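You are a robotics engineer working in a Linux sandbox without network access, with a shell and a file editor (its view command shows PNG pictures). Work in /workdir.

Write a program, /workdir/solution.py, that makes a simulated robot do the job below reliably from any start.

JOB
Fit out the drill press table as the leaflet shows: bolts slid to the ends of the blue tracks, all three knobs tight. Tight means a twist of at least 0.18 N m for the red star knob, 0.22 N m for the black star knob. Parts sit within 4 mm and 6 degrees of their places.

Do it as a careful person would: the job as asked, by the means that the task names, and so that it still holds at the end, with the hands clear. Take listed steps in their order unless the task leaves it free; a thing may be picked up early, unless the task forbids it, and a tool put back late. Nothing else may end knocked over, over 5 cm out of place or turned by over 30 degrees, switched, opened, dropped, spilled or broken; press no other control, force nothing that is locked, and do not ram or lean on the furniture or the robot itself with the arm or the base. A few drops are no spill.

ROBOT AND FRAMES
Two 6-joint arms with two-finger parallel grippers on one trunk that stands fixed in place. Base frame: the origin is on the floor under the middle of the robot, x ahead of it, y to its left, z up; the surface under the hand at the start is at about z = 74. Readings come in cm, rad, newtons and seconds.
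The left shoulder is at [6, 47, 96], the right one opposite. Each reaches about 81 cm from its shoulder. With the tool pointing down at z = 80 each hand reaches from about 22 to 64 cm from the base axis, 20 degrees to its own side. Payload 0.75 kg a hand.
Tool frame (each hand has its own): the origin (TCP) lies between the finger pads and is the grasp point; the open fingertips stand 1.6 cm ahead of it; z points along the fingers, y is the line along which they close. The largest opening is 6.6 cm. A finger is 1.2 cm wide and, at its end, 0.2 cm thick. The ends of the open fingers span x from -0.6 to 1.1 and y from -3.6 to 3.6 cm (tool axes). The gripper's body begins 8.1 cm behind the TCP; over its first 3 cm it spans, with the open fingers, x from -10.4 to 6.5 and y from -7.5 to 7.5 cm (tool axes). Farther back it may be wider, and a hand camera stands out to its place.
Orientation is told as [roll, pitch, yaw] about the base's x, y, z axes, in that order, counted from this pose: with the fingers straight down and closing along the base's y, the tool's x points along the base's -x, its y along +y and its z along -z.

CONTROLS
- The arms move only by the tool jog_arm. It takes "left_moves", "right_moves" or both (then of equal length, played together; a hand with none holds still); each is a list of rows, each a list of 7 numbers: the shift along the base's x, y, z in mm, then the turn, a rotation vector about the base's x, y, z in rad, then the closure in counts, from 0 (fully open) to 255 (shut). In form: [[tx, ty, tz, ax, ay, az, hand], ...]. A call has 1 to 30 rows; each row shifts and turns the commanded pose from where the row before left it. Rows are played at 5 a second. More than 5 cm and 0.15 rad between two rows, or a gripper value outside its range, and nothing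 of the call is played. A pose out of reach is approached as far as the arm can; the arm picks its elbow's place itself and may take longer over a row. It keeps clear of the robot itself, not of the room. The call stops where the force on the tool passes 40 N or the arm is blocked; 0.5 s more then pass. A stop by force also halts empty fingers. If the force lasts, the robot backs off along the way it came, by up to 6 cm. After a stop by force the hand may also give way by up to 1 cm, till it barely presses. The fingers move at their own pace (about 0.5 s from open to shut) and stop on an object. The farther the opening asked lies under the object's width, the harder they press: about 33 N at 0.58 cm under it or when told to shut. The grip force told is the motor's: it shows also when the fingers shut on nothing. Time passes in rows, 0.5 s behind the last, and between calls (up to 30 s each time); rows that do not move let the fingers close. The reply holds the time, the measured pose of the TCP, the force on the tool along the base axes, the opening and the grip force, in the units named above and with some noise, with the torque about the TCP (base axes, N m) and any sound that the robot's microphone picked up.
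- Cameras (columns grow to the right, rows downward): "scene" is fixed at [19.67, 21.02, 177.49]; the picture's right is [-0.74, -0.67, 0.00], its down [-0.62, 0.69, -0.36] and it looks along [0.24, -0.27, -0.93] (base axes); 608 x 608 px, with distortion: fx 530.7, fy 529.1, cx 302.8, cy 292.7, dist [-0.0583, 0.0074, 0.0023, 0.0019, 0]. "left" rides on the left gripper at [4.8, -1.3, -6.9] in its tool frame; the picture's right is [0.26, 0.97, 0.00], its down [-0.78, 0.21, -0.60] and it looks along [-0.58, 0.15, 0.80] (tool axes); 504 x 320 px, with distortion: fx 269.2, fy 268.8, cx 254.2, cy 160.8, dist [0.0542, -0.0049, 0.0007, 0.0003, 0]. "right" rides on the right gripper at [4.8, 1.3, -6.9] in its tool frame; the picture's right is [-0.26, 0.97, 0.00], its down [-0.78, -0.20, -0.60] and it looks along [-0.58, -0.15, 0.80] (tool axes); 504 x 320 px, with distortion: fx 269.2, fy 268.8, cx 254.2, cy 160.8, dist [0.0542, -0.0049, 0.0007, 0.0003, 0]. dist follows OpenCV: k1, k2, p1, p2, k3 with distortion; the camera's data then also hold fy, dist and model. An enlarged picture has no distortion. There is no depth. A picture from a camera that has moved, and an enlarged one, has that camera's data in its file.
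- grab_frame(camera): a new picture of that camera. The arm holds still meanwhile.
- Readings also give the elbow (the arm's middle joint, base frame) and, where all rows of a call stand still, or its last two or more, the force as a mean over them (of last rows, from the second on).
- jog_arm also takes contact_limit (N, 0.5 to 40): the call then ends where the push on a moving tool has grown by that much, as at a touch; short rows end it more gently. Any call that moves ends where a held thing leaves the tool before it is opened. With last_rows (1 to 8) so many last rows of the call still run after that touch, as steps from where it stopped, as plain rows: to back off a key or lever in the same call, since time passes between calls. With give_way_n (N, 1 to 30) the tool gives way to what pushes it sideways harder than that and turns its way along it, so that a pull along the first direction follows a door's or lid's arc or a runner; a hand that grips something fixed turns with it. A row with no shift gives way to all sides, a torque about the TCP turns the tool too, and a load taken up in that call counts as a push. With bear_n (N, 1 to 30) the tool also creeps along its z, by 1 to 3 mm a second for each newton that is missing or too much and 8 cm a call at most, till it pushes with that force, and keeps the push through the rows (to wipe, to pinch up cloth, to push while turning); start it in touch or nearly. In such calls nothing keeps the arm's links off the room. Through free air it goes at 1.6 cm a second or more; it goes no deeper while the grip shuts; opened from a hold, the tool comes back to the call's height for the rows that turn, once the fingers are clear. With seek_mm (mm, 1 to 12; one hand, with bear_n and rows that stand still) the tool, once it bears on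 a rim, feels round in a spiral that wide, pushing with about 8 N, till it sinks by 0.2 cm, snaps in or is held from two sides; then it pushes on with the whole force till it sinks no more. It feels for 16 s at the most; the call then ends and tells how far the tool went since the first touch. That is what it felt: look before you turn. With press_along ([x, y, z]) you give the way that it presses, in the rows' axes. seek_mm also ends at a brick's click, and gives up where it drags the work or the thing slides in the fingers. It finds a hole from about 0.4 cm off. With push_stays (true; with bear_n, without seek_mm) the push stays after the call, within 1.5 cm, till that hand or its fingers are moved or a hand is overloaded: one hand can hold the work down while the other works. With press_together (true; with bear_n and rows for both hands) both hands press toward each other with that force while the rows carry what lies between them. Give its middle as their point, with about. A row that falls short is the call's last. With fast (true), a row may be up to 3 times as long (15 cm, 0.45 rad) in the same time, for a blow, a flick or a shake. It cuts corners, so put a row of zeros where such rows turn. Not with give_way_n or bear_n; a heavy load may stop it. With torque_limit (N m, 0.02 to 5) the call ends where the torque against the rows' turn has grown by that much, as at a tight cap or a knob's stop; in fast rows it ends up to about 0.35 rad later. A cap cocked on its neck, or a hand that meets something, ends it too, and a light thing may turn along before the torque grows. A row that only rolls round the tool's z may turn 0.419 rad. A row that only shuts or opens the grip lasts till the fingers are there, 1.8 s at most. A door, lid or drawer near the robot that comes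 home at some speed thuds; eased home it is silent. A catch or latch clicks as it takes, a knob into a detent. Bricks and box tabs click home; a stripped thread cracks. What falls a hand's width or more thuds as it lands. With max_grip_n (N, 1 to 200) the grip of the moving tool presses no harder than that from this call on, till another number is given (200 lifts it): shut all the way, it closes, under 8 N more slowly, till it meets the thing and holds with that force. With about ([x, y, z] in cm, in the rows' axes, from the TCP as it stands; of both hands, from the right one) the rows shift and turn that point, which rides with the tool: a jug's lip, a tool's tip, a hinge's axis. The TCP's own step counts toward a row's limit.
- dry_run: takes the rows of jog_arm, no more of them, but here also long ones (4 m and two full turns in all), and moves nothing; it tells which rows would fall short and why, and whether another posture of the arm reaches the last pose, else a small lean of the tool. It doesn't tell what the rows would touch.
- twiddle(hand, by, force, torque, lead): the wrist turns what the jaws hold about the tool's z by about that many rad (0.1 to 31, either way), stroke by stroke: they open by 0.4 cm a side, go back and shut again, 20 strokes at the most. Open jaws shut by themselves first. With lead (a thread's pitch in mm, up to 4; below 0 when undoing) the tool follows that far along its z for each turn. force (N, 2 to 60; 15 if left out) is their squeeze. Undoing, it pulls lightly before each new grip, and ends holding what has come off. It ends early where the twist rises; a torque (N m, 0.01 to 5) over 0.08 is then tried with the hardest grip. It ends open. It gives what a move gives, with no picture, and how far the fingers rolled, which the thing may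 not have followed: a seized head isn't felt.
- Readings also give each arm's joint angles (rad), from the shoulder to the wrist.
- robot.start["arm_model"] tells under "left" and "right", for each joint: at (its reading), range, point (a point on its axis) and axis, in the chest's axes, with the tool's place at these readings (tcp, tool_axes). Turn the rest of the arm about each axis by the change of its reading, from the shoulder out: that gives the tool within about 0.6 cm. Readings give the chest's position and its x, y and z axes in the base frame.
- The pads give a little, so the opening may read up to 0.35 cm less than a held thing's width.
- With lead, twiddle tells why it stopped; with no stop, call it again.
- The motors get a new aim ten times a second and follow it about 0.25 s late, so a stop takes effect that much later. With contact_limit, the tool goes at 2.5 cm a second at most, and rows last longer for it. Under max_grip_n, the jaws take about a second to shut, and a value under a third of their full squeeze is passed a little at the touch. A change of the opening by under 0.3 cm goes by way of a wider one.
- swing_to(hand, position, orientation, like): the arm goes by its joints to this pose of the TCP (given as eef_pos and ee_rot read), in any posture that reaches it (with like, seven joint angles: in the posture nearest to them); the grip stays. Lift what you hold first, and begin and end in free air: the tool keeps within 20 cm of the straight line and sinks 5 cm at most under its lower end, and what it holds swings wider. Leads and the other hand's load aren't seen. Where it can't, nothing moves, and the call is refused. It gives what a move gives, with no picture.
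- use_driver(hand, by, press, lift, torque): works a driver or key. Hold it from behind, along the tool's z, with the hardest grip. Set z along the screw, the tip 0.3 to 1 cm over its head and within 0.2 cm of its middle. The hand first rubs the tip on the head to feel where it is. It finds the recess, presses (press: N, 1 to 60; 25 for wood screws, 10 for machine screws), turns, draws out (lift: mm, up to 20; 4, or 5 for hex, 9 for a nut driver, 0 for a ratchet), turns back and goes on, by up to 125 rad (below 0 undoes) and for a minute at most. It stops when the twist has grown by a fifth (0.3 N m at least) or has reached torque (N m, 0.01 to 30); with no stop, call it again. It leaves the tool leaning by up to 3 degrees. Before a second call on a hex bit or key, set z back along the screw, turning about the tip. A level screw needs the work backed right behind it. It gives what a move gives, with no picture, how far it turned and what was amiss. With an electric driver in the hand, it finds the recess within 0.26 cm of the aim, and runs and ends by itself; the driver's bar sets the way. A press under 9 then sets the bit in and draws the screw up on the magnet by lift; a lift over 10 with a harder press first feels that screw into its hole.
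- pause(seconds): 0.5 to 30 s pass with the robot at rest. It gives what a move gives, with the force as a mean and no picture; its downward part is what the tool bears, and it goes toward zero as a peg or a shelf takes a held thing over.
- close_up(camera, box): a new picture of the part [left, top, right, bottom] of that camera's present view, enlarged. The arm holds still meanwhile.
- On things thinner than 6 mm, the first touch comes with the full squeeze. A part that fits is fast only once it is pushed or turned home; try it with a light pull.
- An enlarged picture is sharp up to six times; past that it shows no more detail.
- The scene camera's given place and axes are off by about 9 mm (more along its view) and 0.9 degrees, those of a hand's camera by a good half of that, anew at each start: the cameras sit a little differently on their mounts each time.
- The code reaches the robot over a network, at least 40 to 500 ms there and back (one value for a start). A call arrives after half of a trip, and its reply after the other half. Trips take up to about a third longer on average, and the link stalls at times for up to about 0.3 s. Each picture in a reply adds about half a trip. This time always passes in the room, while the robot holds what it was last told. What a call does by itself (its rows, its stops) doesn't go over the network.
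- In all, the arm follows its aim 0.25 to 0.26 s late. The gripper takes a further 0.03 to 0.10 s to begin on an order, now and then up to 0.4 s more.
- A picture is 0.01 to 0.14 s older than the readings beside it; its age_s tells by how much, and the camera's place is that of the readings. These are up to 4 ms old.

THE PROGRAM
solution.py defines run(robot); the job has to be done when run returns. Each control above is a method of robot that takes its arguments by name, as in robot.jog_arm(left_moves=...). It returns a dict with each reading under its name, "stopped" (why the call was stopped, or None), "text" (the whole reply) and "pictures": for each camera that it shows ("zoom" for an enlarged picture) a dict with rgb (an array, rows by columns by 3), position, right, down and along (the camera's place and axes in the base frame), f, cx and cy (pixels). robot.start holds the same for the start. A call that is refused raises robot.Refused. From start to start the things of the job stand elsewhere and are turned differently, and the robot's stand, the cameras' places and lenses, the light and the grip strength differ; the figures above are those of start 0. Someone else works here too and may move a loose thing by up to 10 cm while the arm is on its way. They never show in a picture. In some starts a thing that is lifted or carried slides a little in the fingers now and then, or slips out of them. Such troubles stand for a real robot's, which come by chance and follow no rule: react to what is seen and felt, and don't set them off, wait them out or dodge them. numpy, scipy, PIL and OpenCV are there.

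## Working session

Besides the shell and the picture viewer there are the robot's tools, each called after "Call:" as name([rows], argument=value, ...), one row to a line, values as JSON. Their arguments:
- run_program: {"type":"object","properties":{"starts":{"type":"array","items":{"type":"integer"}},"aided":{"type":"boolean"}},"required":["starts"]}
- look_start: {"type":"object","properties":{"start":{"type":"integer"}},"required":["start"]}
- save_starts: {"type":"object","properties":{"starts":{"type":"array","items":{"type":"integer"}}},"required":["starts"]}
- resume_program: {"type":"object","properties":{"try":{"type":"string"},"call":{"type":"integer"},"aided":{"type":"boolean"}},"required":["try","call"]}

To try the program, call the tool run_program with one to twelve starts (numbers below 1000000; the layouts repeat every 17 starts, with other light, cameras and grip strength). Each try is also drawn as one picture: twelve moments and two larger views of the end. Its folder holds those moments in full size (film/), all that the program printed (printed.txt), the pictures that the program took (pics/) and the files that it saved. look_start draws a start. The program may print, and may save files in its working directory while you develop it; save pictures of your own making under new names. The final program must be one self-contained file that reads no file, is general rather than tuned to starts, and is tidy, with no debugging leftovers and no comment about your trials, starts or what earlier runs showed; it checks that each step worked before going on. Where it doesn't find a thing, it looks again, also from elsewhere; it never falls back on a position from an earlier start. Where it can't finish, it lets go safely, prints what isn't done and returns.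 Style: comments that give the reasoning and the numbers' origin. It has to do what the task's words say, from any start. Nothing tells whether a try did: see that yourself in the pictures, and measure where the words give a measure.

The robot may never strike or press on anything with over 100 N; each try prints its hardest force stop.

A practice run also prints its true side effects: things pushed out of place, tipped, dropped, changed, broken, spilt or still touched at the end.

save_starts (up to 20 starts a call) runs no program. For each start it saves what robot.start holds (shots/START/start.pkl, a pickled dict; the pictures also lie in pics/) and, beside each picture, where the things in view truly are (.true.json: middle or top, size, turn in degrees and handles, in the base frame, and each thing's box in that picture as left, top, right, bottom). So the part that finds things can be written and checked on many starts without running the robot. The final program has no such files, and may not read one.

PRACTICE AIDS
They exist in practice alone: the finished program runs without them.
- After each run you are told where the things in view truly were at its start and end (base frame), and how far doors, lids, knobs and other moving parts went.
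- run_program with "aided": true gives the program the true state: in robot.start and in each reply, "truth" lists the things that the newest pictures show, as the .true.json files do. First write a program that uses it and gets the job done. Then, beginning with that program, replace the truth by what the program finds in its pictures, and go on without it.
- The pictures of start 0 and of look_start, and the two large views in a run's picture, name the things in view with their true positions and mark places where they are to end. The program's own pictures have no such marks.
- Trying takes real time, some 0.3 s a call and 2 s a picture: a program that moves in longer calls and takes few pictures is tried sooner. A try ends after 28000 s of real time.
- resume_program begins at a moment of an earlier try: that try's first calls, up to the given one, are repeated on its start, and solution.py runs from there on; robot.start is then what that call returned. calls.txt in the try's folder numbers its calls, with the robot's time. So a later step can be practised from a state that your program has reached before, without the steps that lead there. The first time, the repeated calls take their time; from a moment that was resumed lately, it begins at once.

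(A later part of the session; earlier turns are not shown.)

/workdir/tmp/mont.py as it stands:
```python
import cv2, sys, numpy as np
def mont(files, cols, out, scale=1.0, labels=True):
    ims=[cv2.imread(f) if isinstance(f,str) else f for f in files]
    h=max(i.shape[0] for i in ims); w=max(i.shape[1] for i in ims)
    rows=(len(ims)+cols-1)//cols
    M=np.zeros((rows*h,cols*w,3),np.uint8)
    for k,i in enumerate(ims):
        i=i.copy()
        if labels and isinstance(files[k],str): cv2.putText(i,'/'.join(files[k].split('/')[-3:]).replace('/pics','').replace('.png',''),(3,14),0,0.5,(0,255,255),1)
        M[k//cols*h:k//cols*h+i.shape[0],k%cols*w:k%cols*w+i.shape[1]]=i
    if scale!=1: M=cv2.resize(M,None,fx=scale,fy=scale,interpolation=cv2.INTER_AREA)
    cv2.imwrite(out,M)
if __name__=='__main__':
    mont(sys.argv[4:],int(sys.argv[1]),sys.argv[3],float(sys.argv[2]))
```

```bash
cd /workdir; cat src/h_cell.py
```

```text
# ---------------------------------------------------------------- the work place

FOLDS = 0.9, -1.1  # the headings of a folded arm: out to its own side, or in along the platform


class Cell:
    """The robot and the things on its bench: looking, finding and moving about."""

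    def __init__(self, robot):
        self.robot, self.belief = robot, Belief()
        self.arms = [Arm(robot, self.belief, side) for side in ("left", "right")]
        self.view = Picture(robot.start["pictures"]["scene"], None)
        self.camera = Frame(self.belief, self.view.read, [0.9, 0.9, 2.0, 0.016, 0.016, 0.016])
        self.things, self.table = [], None
        self.outline = np.zeros((0, 3))  # of the bench, in the scene camera's axes

    def add(self, kind, *details, **more):
        self.things.append(kind(self.belief, *details, **more))
        return self.things[-1]

    # ---- looking

    def picture(self, point=None, size=None):
        """From the scene camera, like Arm.picture."""
        if point is None:
            return Picture(self.robot.grab_frame(camera="scene")["pictures"]["scene"], self.camera)
        return Picture(enlarge(self.robot, "scene", self.view,
                               apply(inv(self.camera.pose()), point), size), self.camera)

    def scenery(self):
        return self.things + [arm.jaws for arm in self.arms]

    def fit(self, picture, thing, least, slips=(np.zeros(6),), frame=None, moved=0.68, swing=0):
        """Take in how a thing shows, if at least this share of its edges is found.

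        It may have slipped, by the spreads given in rising order, or swung by about
        the angle given round the frame's y. A wrong pose can find more than half of
        the edges. So these are only tried while the fit is poor, and must reach the
        share moved and clearly beat the ones before.
        Returns whether it was found, or None if the picture does not cover its place.
        """
        belief, best, after = self.belief, 0, None
        before = belief.x, belief.P
        guesses = [(slip, 0, 0.84 - 0.06 * number) for number, slip in enumerate(slips)]
        if swing:
            guesses.append((slips[2], swing, 0.78))
        for number, (slip, angle, poor) in enumerate(guesses):
            if best > poor:
                continue
            belief.x, belief.P = before[0].copy(), before[1].copy()
            if angle:
                thing.move(frame @ pose(turn([0, angle, 0])) @ inv(frame))
            thing.loosen(slip, frame)
            share, *state = align(picture, thing, self.scenery())
            if share is None and not number:
                belief.x, belief.P = before
                return None
            if (share or 0) >= (max(moved, best + 0.12) if number else least):
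                best, after, thing.doubted = share, state, False
        belief.x, belief.P = after or before
        return bool(after)

    def calibrate(self, arm):
        """Find the camera's mount from where the fingers show, open and nearly shut."""
        found = []
        for gap, point in ((OPENING, None), (2.5, apply(arm.pose(), TIP / 2 * UP))):
            arm.grip(gap)
            picture = arm.picture(point, 4.5)
            picture.cover([])
            found.append(self.fit(picture, arm.jaws, 0.7))
        arm.grip(OPENING)
        return all(found)

    def confirm(self, eye, picture, thing, T, support):
        """Score by edges and colours that the thing lies at T, either way round.

        Returns the score, which is 2 at best, and the state of the belief if it does.
        """
        belief, shape, pictures = self.belief, thing.shape, [picture]
        middle = apply(T, shape.high[2] / 2 * UP)
        if shape.radius * picture.f[0] < 30 * norm(middle - picture.camera.pose()[:3, 3]):
            pictures = [eye.picture(middle, 2 * shape.radius + 6)]
        elif any(solid.telling for solid in shape.solids):
            pictures.append(eye.picture(middle, 12))
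        before, results = self.state(thing), [(0, None)]
        for flip in (0, np.pi) if shape.period > 4 else (0,):
            X = T @ level(0, 0, 0, flip)
            thing.put(inv(support.pose()) @ X if support else X, thing.resting(4) + thing.slant,
                      support)
            sight(pictures[0], thing, X)
            least = 1
            for shot in pictures:
                share, belief.x, belief.P = align(shot, thing, self.scenery())
                least = min(least, share or 0)
            alike = Patch(pictures[0], shape, inv(picture.camera.pose()) @ thing.pose(),
                          staged(self.things, picture.camera)).likeness(np.zeros((1, 6)))[0]
            if least > 0.42 and alike > 0.3:
                results.append((least + alike, self.state(thing)))
            self.restore(thing, before)
        return max(results, key=lambda result: result[0])

    def state(self, thing):
        return self.belief.x.copy(), self.belief.P.copy(), thing.base, thing.parent, thing.known

    def restore(self, thing, state):
        self.belief.x, self.belief.P = state[0].copy(), state[1].copy()
        thing.base, thing.parent, thing.known = state[2:]

    def places(self, survey, thing, support):
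        """Likely places of a thing in a picture: on the bench, or on top of a support."""
        def mistaken(other, foot):
            """The leaflet's drawings look like the parts, and one knob like the other."""
            depth = render(staged([other], camera), apply(inv(camera.pose()), foot + height))[0][0]
            inside = other.shape.hull.distance(apply(inv(other.pose()), foot + height / 4)) < 0
            if other.shape is LEAFLET:
                return depth < 1.1
            return depth < 1 or inside and other is not support and thing.shape.radius < 5

        camera, height = survey.picture.camera, thing.shape.high[2] * UP
        floor = support.pose()[2, 3] - BENCH + DECKS[support.shape] if support else 0.0
        others = [t for t in self.things if t.known and thing not in t.supports()]
        for T in survey.candidates(thing.shape, floor):
            foot = T[None, :3, 3]
            borne = not support or support.shape.hull.distance(apply(inv(support.pose()), foot)) < 1
            if borne and not any(mistaken(other, foot) for other in others):
                yield T

    def search(self, eye, survey, thing, supports):
        """Look for a thing all over a picture, and keep the guise and place that score best."""
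        best, kept, sure = 0, None, None
        for support, guise in itertools.product(supports, thing.guises):
            for T in itertools.islice(self.places(survey, guise, support), 2 if support else 4):
                # After a sure find, only other guises and heights at that place are worth a look.
                if sure is None or norm(T[:2, 3] - sure) < 4:
                    score, state = self.confirm(eye, survey.picture, guise, T, support)
                    if score > max(best, guise.convincing):
                        best, kept = score, (guise, state)
                        if score > 1.45:
                            sure = T[:2, 3]
                            break
        if kept:
            self.restore(*kept)
            kept[0].doubted = False
        return bool(kept)

    def find(self, things, again=False, needed=True):
        """Search from the scene camera, then with each hand over its half of the bench."""
        def scan(eye):
            picture = eye.picture()
            self.gauge(picture)
            with contextlib.suppress(Failed):
                survey, supports = Survey(picture), [None]
                if again:  # a part may have fallen on a larger one
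                    supports += [t for t in self.things if t.known and t.shape in DECKS
                                 and t.shape.radius > things[0].shape.radius]
                elif eye is self:
                    self.outline = survey.bench(self.outline)
                unseen[:] = [t for t in unseen if not self.search(eye, survey, t, supports)]
            return not unseen

        unseen = list(things)
        for thing in things:
            for guise in thing.guises:
                guise.known = False
        # How a small part has fallen shows best in a hand's slanting view.
        if (len(things[0].guises) > 1 and things[0].shape.radius < 5
                and scan(self.hover(self.nearest(things[0]), things[0]))):
            return
        for headings in zip(*(sorted(FOLDS, key=lambda fold: self.hidden(arm, fold))
                              for arm in self.arms)):
            for arm, heading in zip(self.arms, headings):
                self.park(arm, heading)
            if scan(self):
                return
        first = self.nearest(unseen[0])
        for arm, (out, swing) in itertools.product(
                sorted(self.arms, key=lambda arm: arm is not first) if needed else (),
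                ((30, 0.9), (46, 0.8), (46, 0.3), (30, 0.2), (42, -0.2))):
            heading = -swing * np.sign(arm.chain.shoulder[1])
            place = apply(level(*arm.chain.shoulder[:2], BENCH + 24, heading), (out, 0, 0))
            self.travel(arm, pointing(place, heading, -0.15))
            if scan(arm):
                return
        unseen[0].known = again  # its last place is still the best guess
        if needed:
            for guise in unseen[0].guises:
                guise.convincing = max(0.9, guise.convincing - 0.15)
            raise Failed(f"the {unseen[0].name} is not to be seen")

    def hidden(self, arm, heading):
        """The share of the bench that a folded arm, 16 cm thick, hides from the scene camera."""
        T, eye = arm.folded(heading), self.camera.pose()[:3, 3]
        elbow = arm.chain.shoulder + arm.chain.upper * UP
        links = np.linspace(apply(T, -arm.chain.hand * UP), [elbow, T[:3, 3]], 5).reshape(-1, 3)
        rays = unit(grid(range(28, 72, 3), range(-50, 51, 4)).reshape(-1, 3) + BENCH * UP - eye)
        return (norm(np.cross(rays[:, None], links - eye)).min(1) < 8).mean()

    def gauge(self, picture):
        """Fit the things on the bench that show. That tells where the camera truly is."""
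        for thing in self.things:
            if thing.known and not thing.parent and not isinstance(thing, Leaflet):
                self.fit(picture, thing, 0.68)

    def spot(self, picture, thing, close=False, needed=True):
        """Fit a thing and all that it lies on, and notice if one of them has been moved.

        A close-up may hold too little of a thing to outvote a shadow or a reflection.
        """
        for loose in (*thing.supports()[::-1], thing):
            vital = not loose.parent or needed and loose is thing
            least = loose.least - 0.12 * close if vital else 0.55
            if self.fit(picture, loose, least, loose.moves()) is False and vital:
                raise Lost(loose)

    def hover(self, arm, thing, aside=0.0):
        """Hold a hand's camera over a thing, so that it shows between the open fingers."""
        place = thing.pose()[:3, 3]
        T = pointing(place, arm.bearing(place) + aside, 0) @ shift(8, 0, -20)
        self.travel(arm, arm.drawn_in(T, 2 * STRETCH))
        return arm

    def nearest(self, thing):
        return min(self.arms, key=lambda arm: norm(thing.pose()[:3, 3] - arm.chain.shoulder))

    def recognise(self, thing):
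        """Whether a thing lies about where it is thought to, as seen from one of two sides."""
        arm = self.nearest(thing)
        for aside in () if arm.held else (0.7, -0.7):
            self.hover(arm, thing, aside)
            if thing.parent:
                self.spot(arm.picture(), thing.parent, needed=False)
            picture = arm.picture(apply(thing.pose(), thing.shape.high[2] / 2 * UP),
                                  2 * thing.shape.radius + 6)
            if self.fit(picture, thing, 0.55, (thing.resting(0.15), thing.moves()[1])):
                return True
        return False

    # ---- moving about

    def obstacles(self, *skipped):
        return np.concatenate([apply(t.pose(), t.shape.top) for t in self.things
                               if t.known and t not in skipped] + [np.zeros((0, 3))])

    @staticmethod
    def clearance(T, gap, points, load=None):
        """The room around the hand at T. The fingers, placed by sight, need 7 mm less."""
        points = apply(inv(T), points[norm(points - T[:3, 3]) < 30])
        room = [solid.distance(points) for solid in HAND]
        room += [solid.distance(points) + 0.7 for solid in jaws_shape(round(gap, 2)).solids]
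        if load:
            room.append(load.shape.hull.distance(apply(inv(load.local()), points)))
        room += [apply(T, solid.corners)[:, 2].min() - BENCH for solid in HAND]
        return min(*room, off_platform(T) + 1.1)

    def park(self, arm, heading=FOLDS[0]):
        """Fold an arm out of the way."""
        if arm.parked != heading:
            self.travel(arm, arm.folded(heading), alone=False)
            arm.parked = heading

    def travel(self, arm, T, alone=True):
        """Go up, over and down to T, no higher than is needed to stay clear."""
        for other in self.arms:
            if alone and other is not arm:
                self.park(other)
        arm.parked, points, load = None, self.obstacles(arm.held), arm.held
        hull = apply(load.local(), load.shape.hull.corners) if load else np.array([TIP * UP])
        for attempt in range(3):
            start = arm.pose()
            hang = max(-(hull @ X[2, :3]).min() for X in (start, T))
            # Loose parts stand up to 6 cm high, also where they are not known to be.
            for height, inward in itertools.product((7.5, 11, 15, 21), (0, 0.3, 0.6)):
                up, over = (arm.drawn_in(shift(z=max(0, BENCH + height + hang - X[2, 3])) @ X)
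                            for X in (start, T))
                a, b = arm.joints_for(up), arm.joints_for(over)
                share = np.linspace(0, 1, int(abs(b - a).max() / 0.06) + 2)[:, None]
                across = a + (b - a) * share + np.sin(np.pi * share) * inward * np.array(
                    [0, -1, 1.3, 0, -0.3, 0])
                poses = [arm.pose(q=q) for q in across]
                if all(self.clearance(X, arm.gap, points, load) > min(
                        2.5, 0.9 + 0.3 * min(norm(X[:3, 3] - Y[:3, 3]) for Y in (up, over)))
                       and apply(X, hull)[:, 2].min() > BENCH + 6.5 for X in poses):
                    break
            else:
                raise Failed("there is no clear way for the hand")
            if norm(up[:3, 3] - start[:3, 3]) > 0.5:
                arm.follow(arm.line(up))
            arm.anchor(a)
            if arm.follow(list(across[2::2]) + [b] + arm.line(T, over)):
                return
        raise Failed("the arm is blocked on its way")
```

```bash
cd /workdir; cat src/j_plan.py; for s in 512 522 524 523; do echo == $s; cat runs/025_start$s/printed.txt; ls runs/025_start$s/pics | grep png | tr '\n' ' ' | sed 's/\.png//g' | head -c 1800; echo; done; cat runs/025_start522/pics/$(ls runs/025_start522/pics | grep json | sed -n 50p)
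```

```text
# ---------------------------------------------------------------- planning

YAWS = np.arange(12) * np.pi / 6  # at which a part may be set down
FOOTPRINT = rectangle(-14, 14, -9.5, 9.5)
# Before each track's mouth, a bolt and the fingers on it need a lane.
LANES = [rectangle(x - 2.5, x + 2.5, TRACK_MOUTH - 4.5, TRACK_MOUTH) for x in (-TRACK_X, TRACK_X)]


def outside(points, box):
    """The level distance of points from a rectangle that lies along their axes."""
    return norm(np.maximum(0, np.maximum(box[0] - points[..., :2], points[..., :2] - box[2])))


class Planner(Handler):
    """Decides where the table goes, and where parts are set down on their way."""

    STRIDE = 1.5  # cm between the table's possible places

    def bench_room(self, points):
        """How far points lie inside the bench's edge."""
        return inset(points, apply(self.camera.pose(), self.outline))

    def seating(self, part, tables, margin=0.7):
        """The strain at a part's seat, for each pose of the table: by arm, pose, turn and grip."""
        seat = part.entrance or part.seat
        local = seat.on_table() @ shift(z=seat.entry)
        cost = self.holding(part, (tables @ local)[:, None] @ part.turns, seat.upright, margin)
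        if part.entrance:  # a bolt comes from 1.5 cm before it, and goes 3.5 cm in with this grip
            before, inside, home = (
                self.holding(part, (tables @ X)[:, None] @ part.turns, False, margin)
                for X in (local @ shift(y=-1.5), local @ shift(y=3.5), part.seat.on_table()))
            cost = np.maximum(before, inside) + 0.5 * home.min((0, 2, 3), keepdims=True)
            cost += 0.25 * part.grips[:, 0, 1] ** 2  # pads across the track let it swing back
        return np.where(part.canted, np.inf, cost)

    @staticmethod
    def rests(part, table):
        """Poses on the top of a table at which a part can change hands or grips.

        They lie on the wood between tracks and pocket, and on the insert once that is in.
        """
        bolts = grid((-TRACK_X, TRACK_X), (FENCE_Y,))[:, 0] + (TABLE_TOP + 0.1) * UP
        middle = part.shape.top[norm(part.shape.top[:, :2]) < 5]  # the fence's ends may overhang
        rests = [level(x, y, TABLE_TOP, yaw) for x in (-12.2, -6.6, 0, 6.6, 12.2)
                 for y in (-6.6, POCKET_Y) if x or y < POCKET_Y or part.shape not in (BOLT, INSERT)
                 for yaw in YAWS]
        return table @ [T for T in rests if outside(apply(T, middle), FOOTPRINT).max() < 1
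                        and part.shape.hull.distance(apply(inv(T), bolts)) > 2
                        and apply(table @ T, part.shape.hull.corners)[:, 0].min() > PLATFORM]

    def onward(self, part, table, margin):
        """The strain of seating a held part, at once or by way of a rest: by arm and grip."""
        seating = self.seating(part, table[None], margin).min(2)
        resting = self.holding(part, self.rests(part, table), margin=margin + 0.7)
        anew = (resting + seating).min((0, 2)) + part.detour
        return np.minimum(seating[:, 0], (resting + anew[:, None]).min(1))

    def prospect(self, part):
        """The strain of picking a part up, when what crowds it now may be gone."""
        picking = np.minimum(self.picking(part), self.holding(part, part.pose()) + 2)
        return picking if np.isfinite(picking).any() else np.full(picking.shape, 9.0)

    def spots(self, part, way, *gone):
        """Poses at which a part can be set down, with room for the fingers and the table's way."""
        ground = np.concatenate([grid(*(np.linspace(*box[[0, 2], i], 15) for i in (0, 1)))
                                 for box in (FOOTPRINT, *LANES)]).reshape(-1, 3)
        table, points = self.table.pose(), self.obstacles(part, *gone)
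        stops = np.r_[way, self.STRIDE * np.rint(way / self.STRIDE)]  # also as route sees them
        swept = cKDTree((apply(table, ground) + stops[:, None]).reshape(-1, 3)[:, :2])
        taken, room = cKDTree(points[:, :2]), 3.5 - 0.1 * part.shape.radius
        places = grid(np.arange(20, 60, 2.0), np.arange(-54, 55, 2.0)).reshape(-1, 3) + BENCH * UP
        foot, found = part.shape.top[::len(part.shape.top) // 40] * (1, 1, 0), []
        for yaw in YAWS:
            feet = places[:, None] + apply(level(0, 0, 0, yaw), foot)
            free = ((taken.query(feet[..., :2])[0].min(1) > room)
                    & (swept.query(feet[..., :2])[0].min(1) > (3.7 if way.any() else room))
                    & (self.bench_room(feet).min(1) > 2))
            found += list(spread_over(level(0, 0, 0, yaw), places[free]))
        if not way.any():  # on a table that is to move, it would be in the pulling hand's way
            others = self.obstacles(part, self.table, self.insert, *gone)
            found += [T for T in self.rests(part, table)
                      if part.shape.hull.distance(apply(inv(T), others)) > 0.8]
        return np.array(found).reshape(-1, 4, 4)

    def detours(self, part, way, *gone):
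        """Spots for a part, and the strain of going by each of them to its seat."""
        table, spots = self.table.pose(), self.spots(part, way, *gone)
        holding = self.holding(part, spots, margin=1.4)
        onward = self.onward(part, shift(*way[-1]) @ table, 0.7)
        onward = np.minimum((holding + onward[:, None]).min((0, 2)), 50)
        far = norm(spots[:, :2, 3] - part.pose()[:2, 3])
        return spots, holding + (onward + 0.005 * far)[:, None]

    def route(self):
        """The best way to slide the table, as level shifts, and the parts that lie in that way."""
        T, stride = self.table.pose(), self.STRIDE
        cells = grid(np.arange(-19, 8), np.arange(-26, 27))
        shifts, here = stride * cells, (19, 26)
        moved = norm(shifts) > 0

        def distance(thing, boxes):
            points = apply(inv(T), apply(thing.pose(), thing.shape.top))
            points = points[thing.shape.top[:, 2] < 6]
            return np.array([np.min([outside(points - s @ T[:3, :3], box) for box in boxes])
                             for s in shifts.reshape(-1, 3)]).reshape(moved.shape)

        # What a place costs. One that is still to be reached needs 1 cm more of room.
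        corners = apply(T, np.c_[FOOTPRINT, np.zeros(4)])
        over = np.maximum(0, -self.bench_room(corners + shifts[:, :, None]).min(-1))
        cost = np.where(over < 4.5 - moved, 0.4 * over, np.inf) + 0.7 * moved
        cost[corners[:, 0].min() + shifts[..., 0] < PLATFORM - 1 + moved] = np.inf
        things = [t for t in self.things if t.known and t.parent is None and t is not self.table]
        prices = np.array([t.detour if isinstance(t, Part) else 1e3 for t in things])
        room = np.array([distance(t, [FOOTPRINT]) for t in things])
        wanted = np.minimum(np.where(prices < 1e3, 3.0, 2.0), room[:, here[0], here[1]] - 0.3)
        touched = room < wanted[:, None, None]
        blocking = np.array([distance(t, LANES) <= 0.7 * moved for t in things])
        cost[(touched | blocking)[prices == 1e3].any(0)] = np.inf
        margins = np.where(moved, 1.6, 0.8)

        # The parts' strain is first bounded from below, as if each could change grips in the air.
        prospects, bound = [(part, self.prospect(part)) for part in self.undone], cost.copy()
        for (part, picking), margin in itertools.product(prospects[::-1], (1.6, 0.8)):
            fresh = np.isfinite(bound) & (margins == margin)
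            seating = self.seating(part, spread_over(T, shifts[fresh]), margin).min(2)
            bound[fresh] += np.minimum((seating + picking[:, None]).min((0, 2)),
                                       seating.min((0, 2)) + picking.min() + part.detour)

        pulling = self.holding(self.table, spread_over(T, shifts.reshape(-1, 3)))
        gripped = np.isfinite(pulling.min((0, 2))).reshape(moved.shape)

        def ways(cell):
            """Ways to a place, straight or with one corner: their cost, and what they hit."""
            end = shifts[cell]
            for via in (end / 2, *(axis * (end @ axis) for axis in (*np.eye(3)[:2], *T.T[:2, :3]))):
                length = norm(via) + norm(end - via)
                way = np.r_[np.linspace(0 * via, via, int(norm(via)) + 2),
                            np.linspace(via, end, int(norm(end - via)) + 2)[1:]]
                at = tuple(np.clip(np.rint(way[:, :2] / stride).astype(int) + here, 0,
                                   np.array(moved.shape) - 1).T)
                hit = touched[:, at[0], at[1]].any(1) | blocking[:, cell[0], cell[1]]
                if not length or gripped[cell] and over[at].max() < 4.5:
                    yield (prices @ hit + 0.03 * length + 0.5 * (~gripped[at]).sum(), way,
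                           [t for t, h in zip(things, hit) if h])

        options = [(cell, *way) for cell in map(tuple, np.argwhere(np.isfinite(bound)))
                   for way in sorted(ways(cell), key=lambda way: way[0])[:1]]
        best, result = 1e3, None
        for cell, price, *plan in sorted(options, key=lambda o: bound[o[0]] + o[1]):
            if bound[cell] + price < best:
                table = shift(*shifts[cell]) @ T
                total = cost[cell] + price + sum((picking + self.onward(
                    part, table, margins[cell])).min() for part, picking in prospects)
                if total < best:
                    best, result = total, plan
        if result is None:
            raise Failed("there is no place for the table where the hands reach all its seats")
        return result


== 512
Trying again: the washer is not to be made out in the hand.
Trying again: the fence has slid back.
All parts are in place and the knobs are tight.
000_left 000_right 000_scene 009_left 011_zoom 015_right 017_zoom 020_scene 021_scene 022_zoom 023_zoom 024_zoom 025_zoom 026_zoom 028_zoom 032_left 036_left 043_right 047_right 056_left 058_zoom 062_zoom 067_left 070_zoom 073_zoom 080_zoom 085_left 089_zoom 092_zoom 097_left 101_zoom 103_zoom 110_zoom 116_left 119_zoom 122_zoom 134_left 138_left 141_zoom 146_zoom 151_left 155_zoom 158_zoom 160_zoom 168_left 169_zoom 173_left 175_zoom 181_zoom 189_left 190_zoom 194_left 196_zoom 201_zoom 205_left 208_zoom 212_zoom 214_zoom 221_left 222_zoom 227_left 229_zoom 232_zoom 240_left 241_zoom 245_left 248_zoom 253_zoom 257_left 260_zoom 263_zoom 265_zoom 271_left 272_zoom 276_left 280_zoom 283_zoom 287_left 290_zoom 293_zoom 295_zoom 301_left 302_zoom 306_left 310_zoom 315_zoom 319_left 323_zoom 328_left 331_zoom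 333_zoom 335_zoom 341_left 342_zoom 349_right 352_zoom 357_zoom 361_right 364_zoom 366_zoom 368_zoom 374_right 375_zoom 382_left 385_zoom 388_zoom 393_left 396_zoom 398_zoom 407_left 420_left 440_left 452_left 465_left 477_left 488_left 501_left 502_zoom 506_left 508_zoom 513_zoom 520_left 521_zoom 525_left 529_zoom 532_zoom 539_left 552_left 562_left 584_left 585_zoom 593_right 595_zoom 601_zoom 605_right 607_zoom 609_zoom 615_right 616_zoom 624_left 627_zoom 630_zoom 635_left 638_zoom 640_zoom 650_left 661_left 671_left 681_left 692_left 702_left 712_left 731_left 732_zoom 737_left 739_zoom 743_zoom 747_left 750_zoom 752_zoom 755_zoom 761_left 762_zoom 768_right 771_zoom 774_zoom 778_right 781_zoom 783_zoom 789_zoom 799_left 801_zoom 804_zoom 808_left 810_zoom 812_zoom 821_left 831_left 851_left 862_left 878_left 888_left 900_left 920_left 921_zoom 
== 522
All parts are in place and the knobs are tight.
000_left 000_right 000_scene 009_left 011_zoom 015_right 017_zoom 019_scene 020_scene 021_zoom 022_zoom 023_zoom 024_zoom 025_zoom 027_zoom 032_left 036_left 044_right 048_right 058_left 061_zoom 066_zoom 079_left 088_right 090_zoom 094_zoom 099_right 101_zoom 105_zoom 107_zoom 111_zoom 114_zoom 117_zoom 124_right 125_zoom 130_right 132_zoom 136_zoom 144_right 145_zoom 149_right 151_zoom 155_zoom 159_right 163_zoom 166_zoom 168_zoom 176_right 177_zoom 181_right 185_zoom 190_zoom 198_right 199_zoom 206_left 208_zoom 211_zoom 216_left 219_zoom 221_zoom 228_left 229_zoom 238_right 240_zoom 243_zoom 247_right 251_zoom 253_zoom 255_zoom 261_right 262_zoom 270_left 273_zoom 279_zoom 283_left 286_zoom 288_zoom 295_left 296_zoom 305_right 307_zoom 310_zoom 314_right 317_zoom 320_zoom 322_zoom 328_right 329_zoom 333_right 335_zoom 340_zoom 344_right 347_zoom 349_zoom 354_right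 355_zoom 360_right 362_zoom 365_zoom 369_right 372_zoom 374_zoom 377_zoom 382_right 383_zoom 387_right 390_zoom 393_zoom 397_right 401_zoom 403_zoom 406_zoom 408_zoom 418_right 429_right 440_right 451_right 461_right 473_right 483_right 503_right 504_zoom 508_right 510_zoom 514_zoom 518_right 522_zoom 524_zoom 533_right 545_right 555_right 567_right 577_right 588_right 598_right 609_right 622_right 623_zoom 629_left 632_zoom 635_zoom 639_left 642_zoom 645_zoom 651_left 652_zoom 660_right 662_zoom 665_zoom 669_right 672_zoom 674_zoom 676_zoom 683_right 684_zoom 688_right 690_zoom 693_zoom 697_right 699_zoom 701_zoom 710_right 721_right 731_right 741_right 753_right 764_right 774_right 797_right 798_zoom 
== 524
Trying again: the black knob is not where it was.
Trying again: the fence is not where it was.
All parts are in place and the knobs are tight.
000_left 000_right 000_scene 009_left 011_zoom 015_right 017_zoom 019_scene 020_scene 021_zoom 022_zoom 023_zoom 024_zoom 025_zoom 027_zoom 031_left 034_left 043_right 047_right 052_right 058_zoom 062_zoom 066_scene 067_zoom 073_right 076_zoom 079_zoom 084_right 088_zoom 090_zoom 097_zoom 1005_right 1006_zoom 107_left 109_zoom 112_zoom 124_left 133_right 135_zoom 138_zoom 143_right 147_zoom 150_zoom 152_zoom 160_right 161_zoom 165_right 167_zoom 171_zoom 179_right 180_zoom 184_right 186_zoom 190_zoom 194_right 197_zoom 201_zoom 203_zoom 210_right 211_zoom 216_right 218_zoom 222_zoom 230_right 231_zoom 239_left 241_zoom 244_zoom 248_left 252_zoom 254_zoom 256_zoom 262_left 263_zoom 268_left 270_zoom 273_zoom 283_scene 284_zoom 285_zoom 286_zoom 287_zoom 288_zoom 289_zoom 290_zoom 291_zoom 292_zoom 297_left 299_zoom 304_zoom 322_scene 323_zoom 324_zoom 325_zoom 326_zoom 327_zoom 328_zoom 329_zoom 330_zoom 331_zoom 337_left 339_zoom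 342_zoom 357_scene 358_zoom 359_zoom 360_zoom 361_zoom 362_zoom 363_zoom 368_right 370_zoom 376_zoom 380_right 383_zoom 385_zoom 387_zoom 393_right 394_zoom 399_right 402_zoom 407_zoom 411_right 414_zoom 416_zoom 418_zoom 424_right 425_zoom 429_right 431_zoom 434_zoom 438_right 441_zoom 443_zoom 449_right 450_zoom 454_right 456_zoom 459_zoom 466_right 467_zoom 471_right 474_zoom 477_zoom 481_right 484_zoom 486_zoom 534_right 545_right 556_right 566_right 577_right 587_right 598_right 614_right 615_zoom 619_right 622_zoom 625_zoom 629_right 632_zoom 634_zoom 640_right 643_zoom 645_zoom 652_right 655_zoom 657_zoom 663_right 666_zoom 668_zoom 678_right 688_right 700_right 715_right 725_right 736_right 746_right 757_right 772_right 785_right 806_right 807_zoom 814_left 817_zoom 821_zoom 826_left 829_zoom 831_zoom 837_left 838_zoom 846_right 848_zoo
== 523
Trying again: the black knob is not where it was.
Trying again: the bolt is not to be made out in the hand.
Trying again: the table is not where it was.
Trying again: the table is not where it was.
Trying again: the table is not to be seen.
Trying again: the table is not to be seen.
Trying again: the table is not to be seen.
Trying again: the table is not to be seen.
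Trying again: the table is not to be seen.
Trying again: the table is not to be seen.
Giving up: the table is not to be seen.
Not done: fence, washer, washer, black knob, black knob, stop block, red knob
000_left 000_right 000_scene 008_left 010_zoom 014_right 016_zoom 019_scene 020_scene 021_zoom 022_zoom 023_zoom 024_zoom 026_zoom 027_zoom 031_left 035_left 043_right 047_right 052_right 055_zoom 058_zoom 063_right 067_zoom 070_zoom 077_zoom 083_right 085_zoom 089_zoom 094_right 097_zoom 100_zoom 107_zoom 117_left 120_zoom 125_zoom 137_left 145_right 148_zoom 154_zoom 158_zoom 161_right 162_zoom 163_zoom 164_zoom 165_zoom 170_right 172_zoom 175_zoom 180_right 183_zoom 185_zoom 192_zoom 197_right 201_zoom 204_zoom 215_right 219_right 221_zoom 225_zoom 229_right 233_zoom 236_zoom 238_zoom 245_right 246_zoom 251_right 253_zoom 256_zoom 264_right 265_zoom 269_right 272_zoom 275_zoom 280_right 283_zoom 286_zoom 291_zoom 296_right 302_scene 305_right 308_zoom 315_zoom 319_zoom 321_zoom 328_right 330_zoom 334_right 336_zoom 339_zoom 347_right 348_zoom 354_left 357_zoom 361_zoom 365_left 368_zoom 370_zoom 376_left 377_zoom 383_left 386_zoom 389_zoom 395_left 398_zoom 400_zoom 402_zoom 408_left 418_zoom 421_zoom 424_scene 429_scene 434_right 437_right 440_right 443_right 446_right 452_left 455_left 458_left 461_left 464_left 473_zoom 476_zoom 479_scene 484_scene 489_right 492_right 495_right 498_right 501_right 507_left 510_left 513_left 516_left 519_left 528_zoom 531_zoom 534_scene 539_scene 544_right 547_right 550_right 553_right 556_right 561_left 565_left 568_left 571_left 574_left 582_zoom 585_zoom 588_scene 593_scene 598_right 601_right 604_right 607_right 610_right 615_left 618_left 622_left 625_left 628_left 636_zoom 639_zoom 642_scene 647_scene 652_right 655_right 658_right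 661_right 664_right 669_left 672_left 675_left 679_left 682_left 690_zoom 693_zoom 696_scene 701_scene 706_right 709_right 712_right 715_right 718_right 723_left 726_left 729_left 732_left 736_left 
{"position": [42.98, -10.12, 89.1], "right": [-0.7321, 0.6643, 0.1505], "down": [0.4384, 0.2904, 0.8505], "along": [0.5214, 0.6887, -0.5039], "f": 269.2, "cx": 254.2, "cy": 160.8, "fy": 268.8, "dist": [0.0542, -0.0049, 0.0007, 0.0003, 0], "model": "radial", "age_s": 0.045}
```

```bash
cd /workdir; p=runs/025_start522/pics; python3 tmp/mont.py 6 0.62 tmp/m522.png $p/{335_zoom,340_zoom,344_right,347_zoom,349_zoom,354_right,355_zoom,362_zoom,365_zoom,369_right,372_zoom,374_zoom,377_zoom,382_right,383_zoom,387_right,397_right,518_right}.png
p=runs/025_start524/pics; python3 tmp/mont.py 6 0.62 tmp/m524.png $p/{402_zoom,407_zoom,411_right,414_zoom,416_zoom,418_zoom,424_right,425_zoom,431_zoom,434_zoom,438_right,441_zoom,443_zoom,449_right,450_zoom,454_right,459_zoom,466_right}.png
p=runs/025_start512/pics; python3 tmp/mont.py 6 0.62 tmp/m512.png $p/{306_left,310_zoom,315_zoom,319_left,323_zoom,328_left,331_zoom,333_zoom,335_zoom,341_left,342_zoom,393_left}.png
```

```text
(no output)
```

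View /workdir/tmp/m522.png

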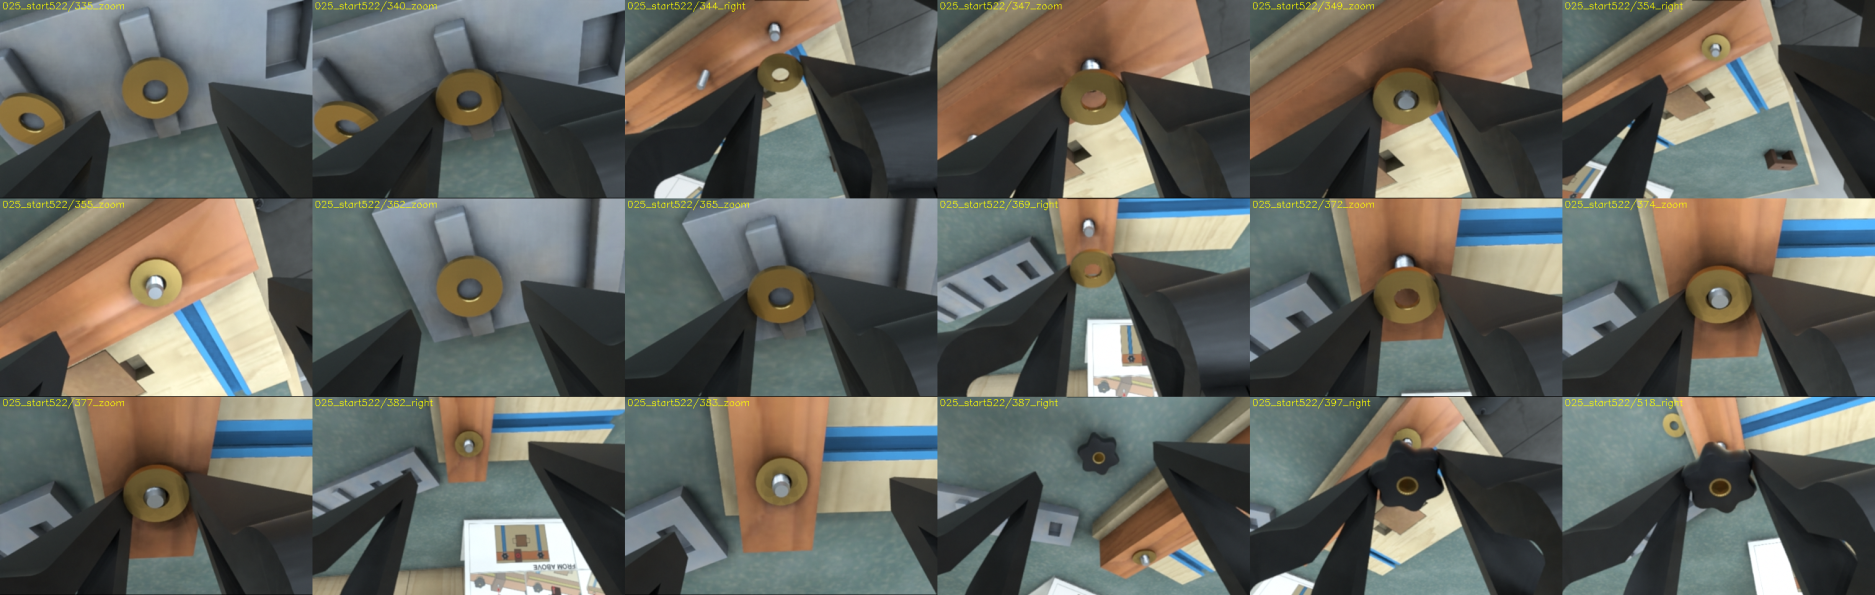

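View /workdir/tmp/m524.png

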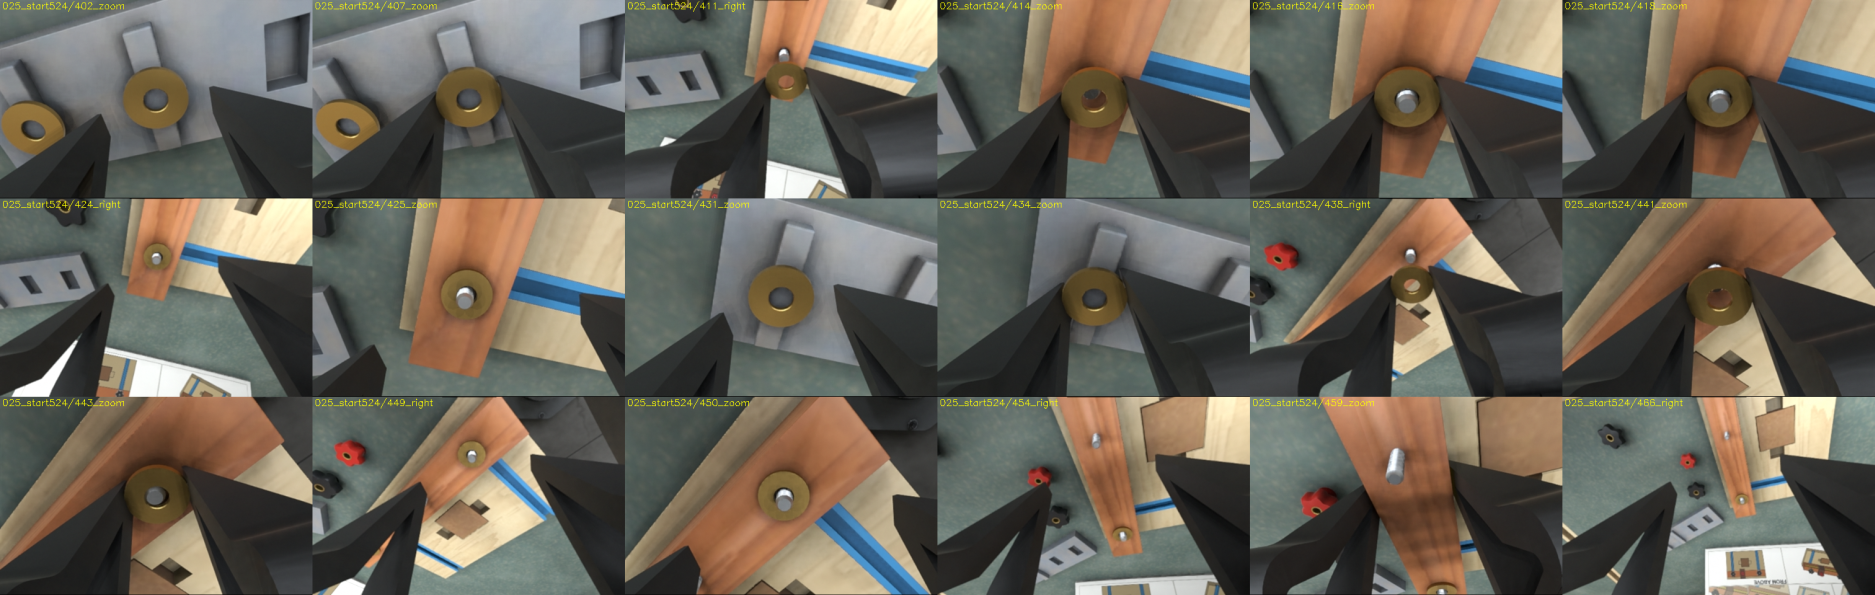

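View /workdir/tmp/m512.png

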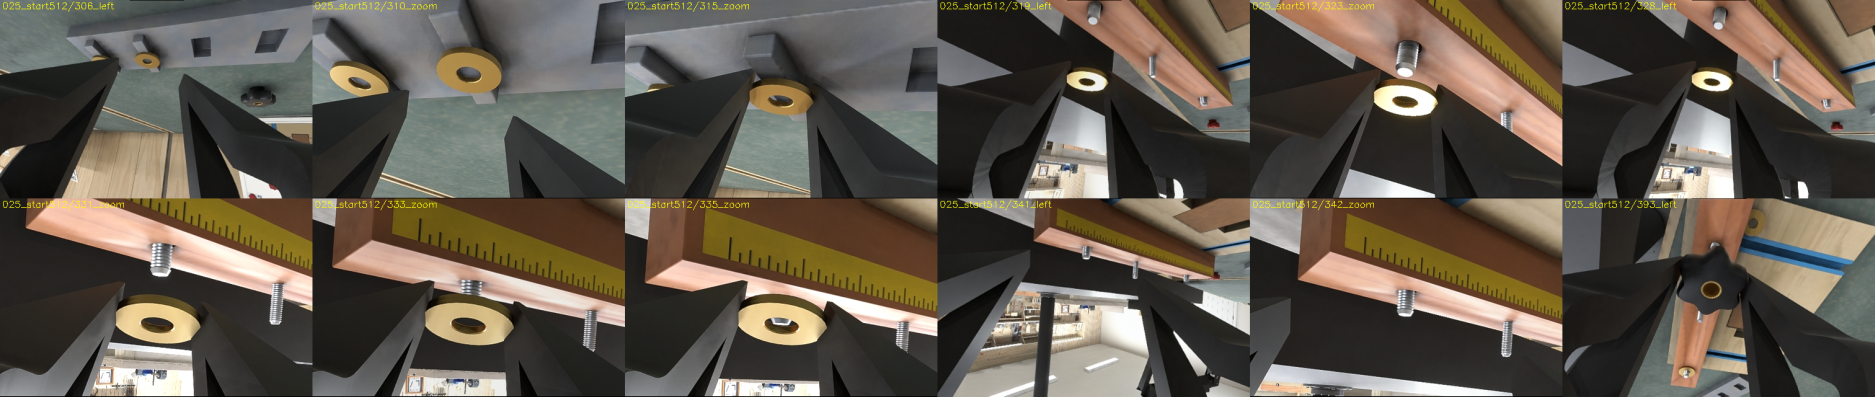

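```bash
cd /workdir; p=runs/025_start522/pics; q=runs/025_start524/pics; python3 tmp/mont.py 6 0.62 tmp/m522.png $p/{387_right,397_right,418_right,483_right,503_right,508_right}.png $q/{471_right,481_right,484_zoom,486_zoom,534_right,614_right,619_right,629_right,632_zoom,634_zoom,640_right,652_right,663_right,678_right,806_right}.png; ls runs/025_start524 runs/025_start524/film;  sed -n 455,540p runs/025_start524/calls.txt | tr '\n' ';' | head -c 1500
```

```text
runs/025_start524:
calls.txt
film
film.png
pics
printed.txt
solution.py

runs/025_start524/film:
00_0s.png
01_45s.png
02_111s.png
03_181s.png
04_280s.png
05_423s.png
06_623s.png
07_771s.png
08_966s.png
09_1192s.png
10_1545s.png
11_1817s.png
455 773.5 s jog_arm;456 774.7 s jog_arm;457 775.9 s jog_arm;458 777.1 s jog_arm;459 778.3 s jog_arm;460 779.5 s jog_arm;461 780.6 s jog_arm;462 781.8 s jog_arm;463 783.0 s jog_arm;464 784.2 s jog_arm;465 785.4 s jog_arm;466 786.6 s jog_arm;467 787.8 s jog_arm;468 792.5 s jog_arm;469 793.7 s jog_arm;470 794.9 s jog_arm;471 796.1 s jog_arm;472 797.3 s jog_arm;473 798.5 s jog_arm;474 799.6 s jog_arm;475 800.9 s jog_arm;476 802.0 s jog_arm;477 803.3 s jog_arm;478 804.7 s jog_arm;479 806.5 s jog_arm;480 807.4 s jog_arm;481 809.0 s jog_arm;482 810.4 s jog_arm;483 814.2 s jog_arm;484 815.0 s swing_to;485 815.1 s grab_frame;486 819.8 s jog_arm;487 822.4 s jog_arm;488 824.0 s jog_arm;489 835.4 s jog_arm;490 837.6 s jog_arm;491 838.6 s jog_arm;492 840.2 s jog_arm;493 841.6 s jog_arm;494 845.4 s jog_arm;495 846.2 s swing_to;496 846.2 s grab_frame;497 849.1 s jog_arm;498 850.7 s jog_arm;499 861.3 s jog_arm;500 864.1 s jog_arm;501 865.1 s jog_arm;502 866.7 s jog_arm;503 868.1 s jog_arm;504 871.9 s jog_arm;505 872.7 s swing_to;506 872.8 s grab_frame;507 875.6 s jog_arm;508 877.2 s jog_arm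;509 887.8 s jog_arm;510 890.3 s jog_arm;511 891.3 s jog_arm;512 892.9 s jog_arm;513 894.3 s jog_arm;514 898.1 s jog_arm;515 898.9 s swing_to;516 899.0 s grab_frame;517 901.7 s jog_arm;518 903.3 s jog_arm;519 912.7 s jog_arm;520 915.3 s jog_arm;521 916.3 s jog_arm;522 917.9 s jog_arm;523 919.2 s jog_arm;524 923.0 s jog_arm;525 923.8 s swing_to;526 923.9 s grab_frame;527 926.7 s jog_arm;528 928.2 s jog_arm;
```

View /workdir/tmp/m522.png

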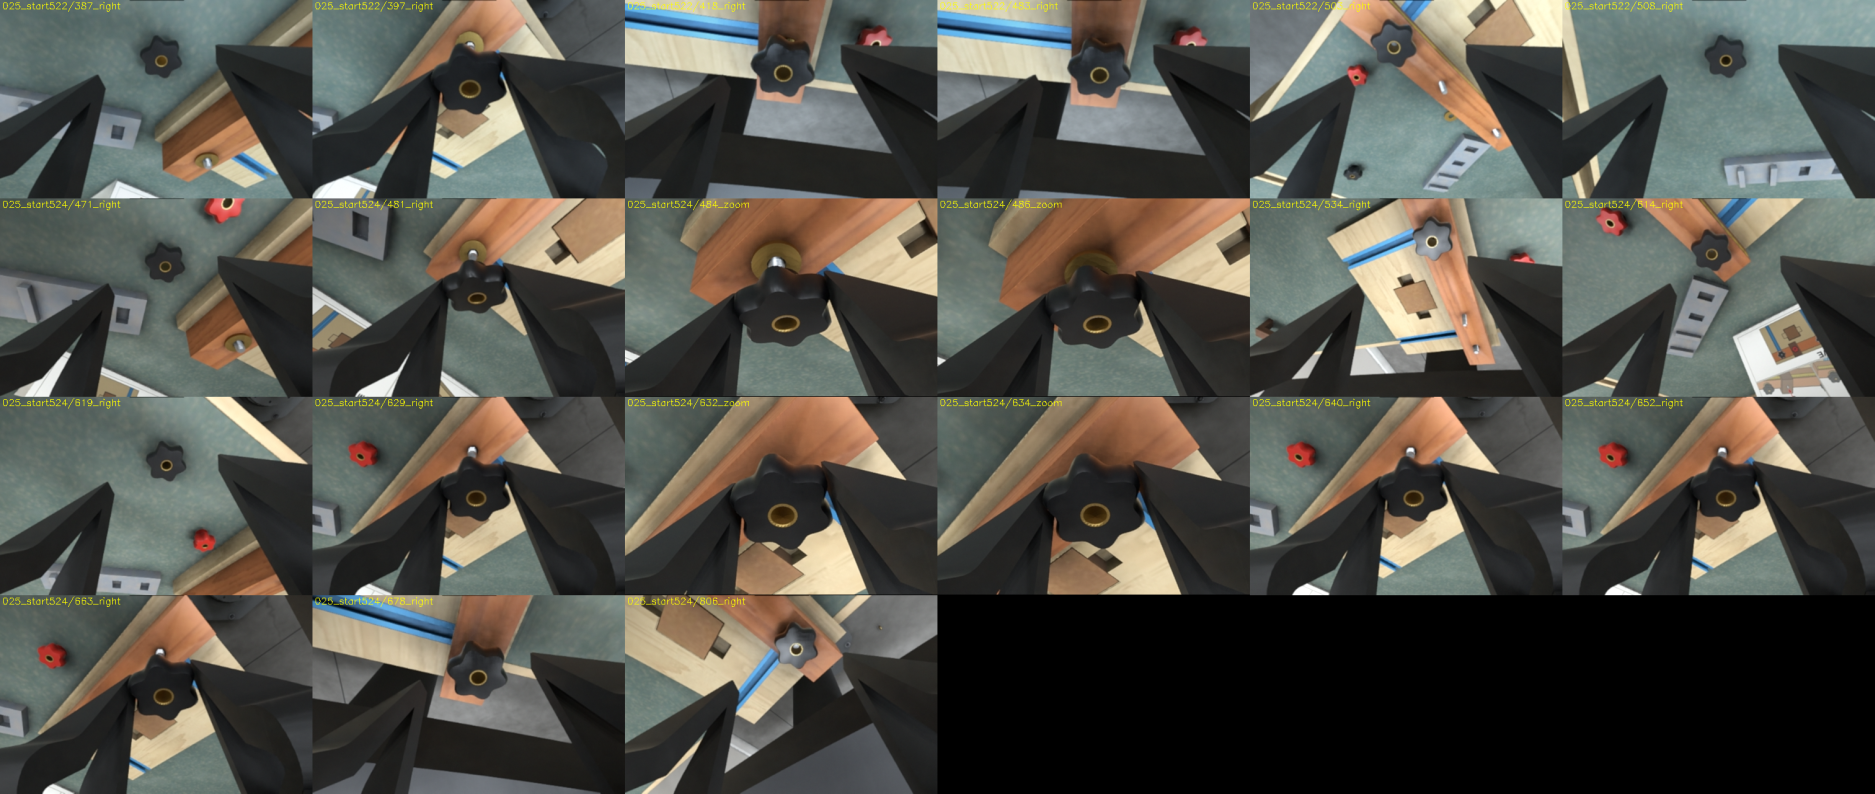

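```bash
cd /workdir; ls runs/025_start522/film; awk '$1>=425 && $1<=486 {printf "%s %s %s; ", $1,$2,substr($4,1,4)}' runs/025_start524/calls.txt; echo; echo; awk '$1>=345 && $1<=465 {printf "%s %s %s; ", $1,$2,substr($4,1,4)}' runs/025_start522/calls.txt; python3 tmp/mont.py 3 0.9 tmp/m522.png runs/025_start522/film/0[6-8]*.png runs/025_start524/film/0[6-8]*.png
```

```text
00_0s.png
01_47s.png
02_84s.png
03_144s.png
04_227s.png
05_317s.png
06_495s.png
07_645s.png
08_813s.png
09_1005s.png
10_1175s.png
11_1415s.png
425 729.0 grab; 426 732.2 jog_; 427 732.2 clos; 428 734.8 jog_; 429 736.3 jog_; 430 736.4 clos; 431 738.4 jog_; 432 739.2 swin; 433 741.4 jog_; 434 741.5 grab; 435 746.0 jog_; 436 748.4 jog_; 437 748.5 clos; 438 752.1 jog_; 439 752.2 clos; 440 755.7 jog_; 441 756.9 jog_; 442 758.1 jog_; 443 759.3 jog_; 444 760.5 jog_; 445 761.6 jog_; 446 762.8 jog_; 447 764.0 jog_; 448 765.2 jog_; 449 766.4 jog_; 450 767.6 jog_; 451 768.8 jog_; 452 770.0 jog_; 453 771.2 jog_; 454 772.4 jog_; 455 773.5 jog_; 456 774.7 jog_; 457 775.9 jog_; 458 777.1 jog_; 459 778.3 jog_; 460 779.5 jog_; 461 780.6 jog_; 462 781.8 jog_; 463 783.0 jog_; 464 784.2 jog_; 465 785.4 jog_; 466 786.6 jog_; 467 787.8 jog_; 468 792.5 jog_; 469 793.7 jog_; 470 794.9 jog_; 471 796.1 jog_; 472 797.3 jog_; 473 798.5 jog_; 474 799.6 jog_; 475 800.9 jog_; 476 802.0 jog_; 477 803.3 jog_; 478 804.7 jog_; 479 806.5 jog_; 480 807.4 jog_; 481 809.0 jog_; 482 810.4 jog_; 483 814.2 jog_; 484 815.0 swin; 485 815.1 grab; 486 819.8 jog_; 

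345 597.6 clos; 346 600.1 jog_; 347 601.7 jog_; 348 601.7 clos; 349 603.6 jog_; 350 604.4 swin; 351 607.2 jog_; 352 607.2 grab; 353 611.4 jog_; 354 613.9 jog_; 355 614.0 clos; 356 617.7 jog_; 357 617.8 clos; 358 621.5 jog_; 359 624.0 jog_; 360 624.1 clos; 361 627.3 jog_; 362 627.4 clos; 363 635.3 jog_; 364 636.6 jog_; 365 637.8 jog_; 366 638.7 jog_; 367 640.3 jog_; 368 641.6 jog_; 369 645.4 jog_; 370 646.1 swin; 371 646.2 grab; 372 648.9 jog_; 373 651.5 jog_; 374 653.0 jog_; 375 662.4 jog_; 376 666.4 jog_; 377 667.3 jog_; 378 668.9 jog_; 379 670.2 jog_; 380 674.0 jog_; 381 674.8 swin; 382 674.8 grab; 383 677.5 jog_; 384 679.1 jog_; 385 689.6 jog_; 386 692.4 jog_; 387 693.3 jog_; 388 694.9 jog_; 389 696.2 jog_; 390 700.0 jog_; 391 700.8 swin; 392 700.8 grab; 393 703.5 jog_; 394 705.1 jog_; 395 713.8 jog_; 396 717.8 jog_; 397 718.7 jog_; 398 720.3 jog_; 399 721.6 jog_; 400 725.4 jog_; 401 726.1 swin; 402 726.2 grab; 403 728.9 jog_; 404 730.5 jog_; 405 738.4 jog_; 406 741.6 jog_; 407 742.5 jog_; 408 744.1 jog_; 409 745.4 jog_; 410 749.2 jog_; 411 750.0 swin; 412 750.0 grab; 413 752.7 jog_; 414 755.3 jog_; 415 756.8 jog_; 416 763.4 jog_; 417 766.0 jog_; 418 767.0 jog_; 419 768.6 jog_; 420 769.9 jog_; 421 773.7 jog_; 422 774.4 swin; 423 774.5 grab; 424 777.2 jog_; 425 778.7 jog_; 426 787.7 jog_; 427 790.9 jog_; 428 791.8 jog_; 429 793.4 jog_; 430 794.7 jog_; 431 798.5 jog_; 432 799.2 swin; 433 799.3 grab; 434 802.0 jog_; 435 803.5 jog_; 436 813.3 jog_; 437 814.4 jog_; 438 815.6 jog_; 439 816.7 jog_; 440 817.9 jog_; 441 819.0 jog_; 442 820.2 jog_; 443 821.3 jog_; 444 822.6 jog_; 445 823.7 jog_; 446 824.9 jog_; 447 825.8 jog_; 448 827.4 jog_; 449 829.0 jog_; 450 830.5 jog_; 451 831.7 jog_; 452 831.7 grab; 453 832.0 clos; 454 833.5 swin; 455 838.1 jog_; 456 839.5 jog_; 457 839.5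 grab; 458 842.6 jog_; 459 842.6 clos; 460 845.1 jog_; 461 847.7 jog_; 462 849.2 jog_; 463 849.3 clos; 464 851.2 jog_; 465 852.0 swin; 
```

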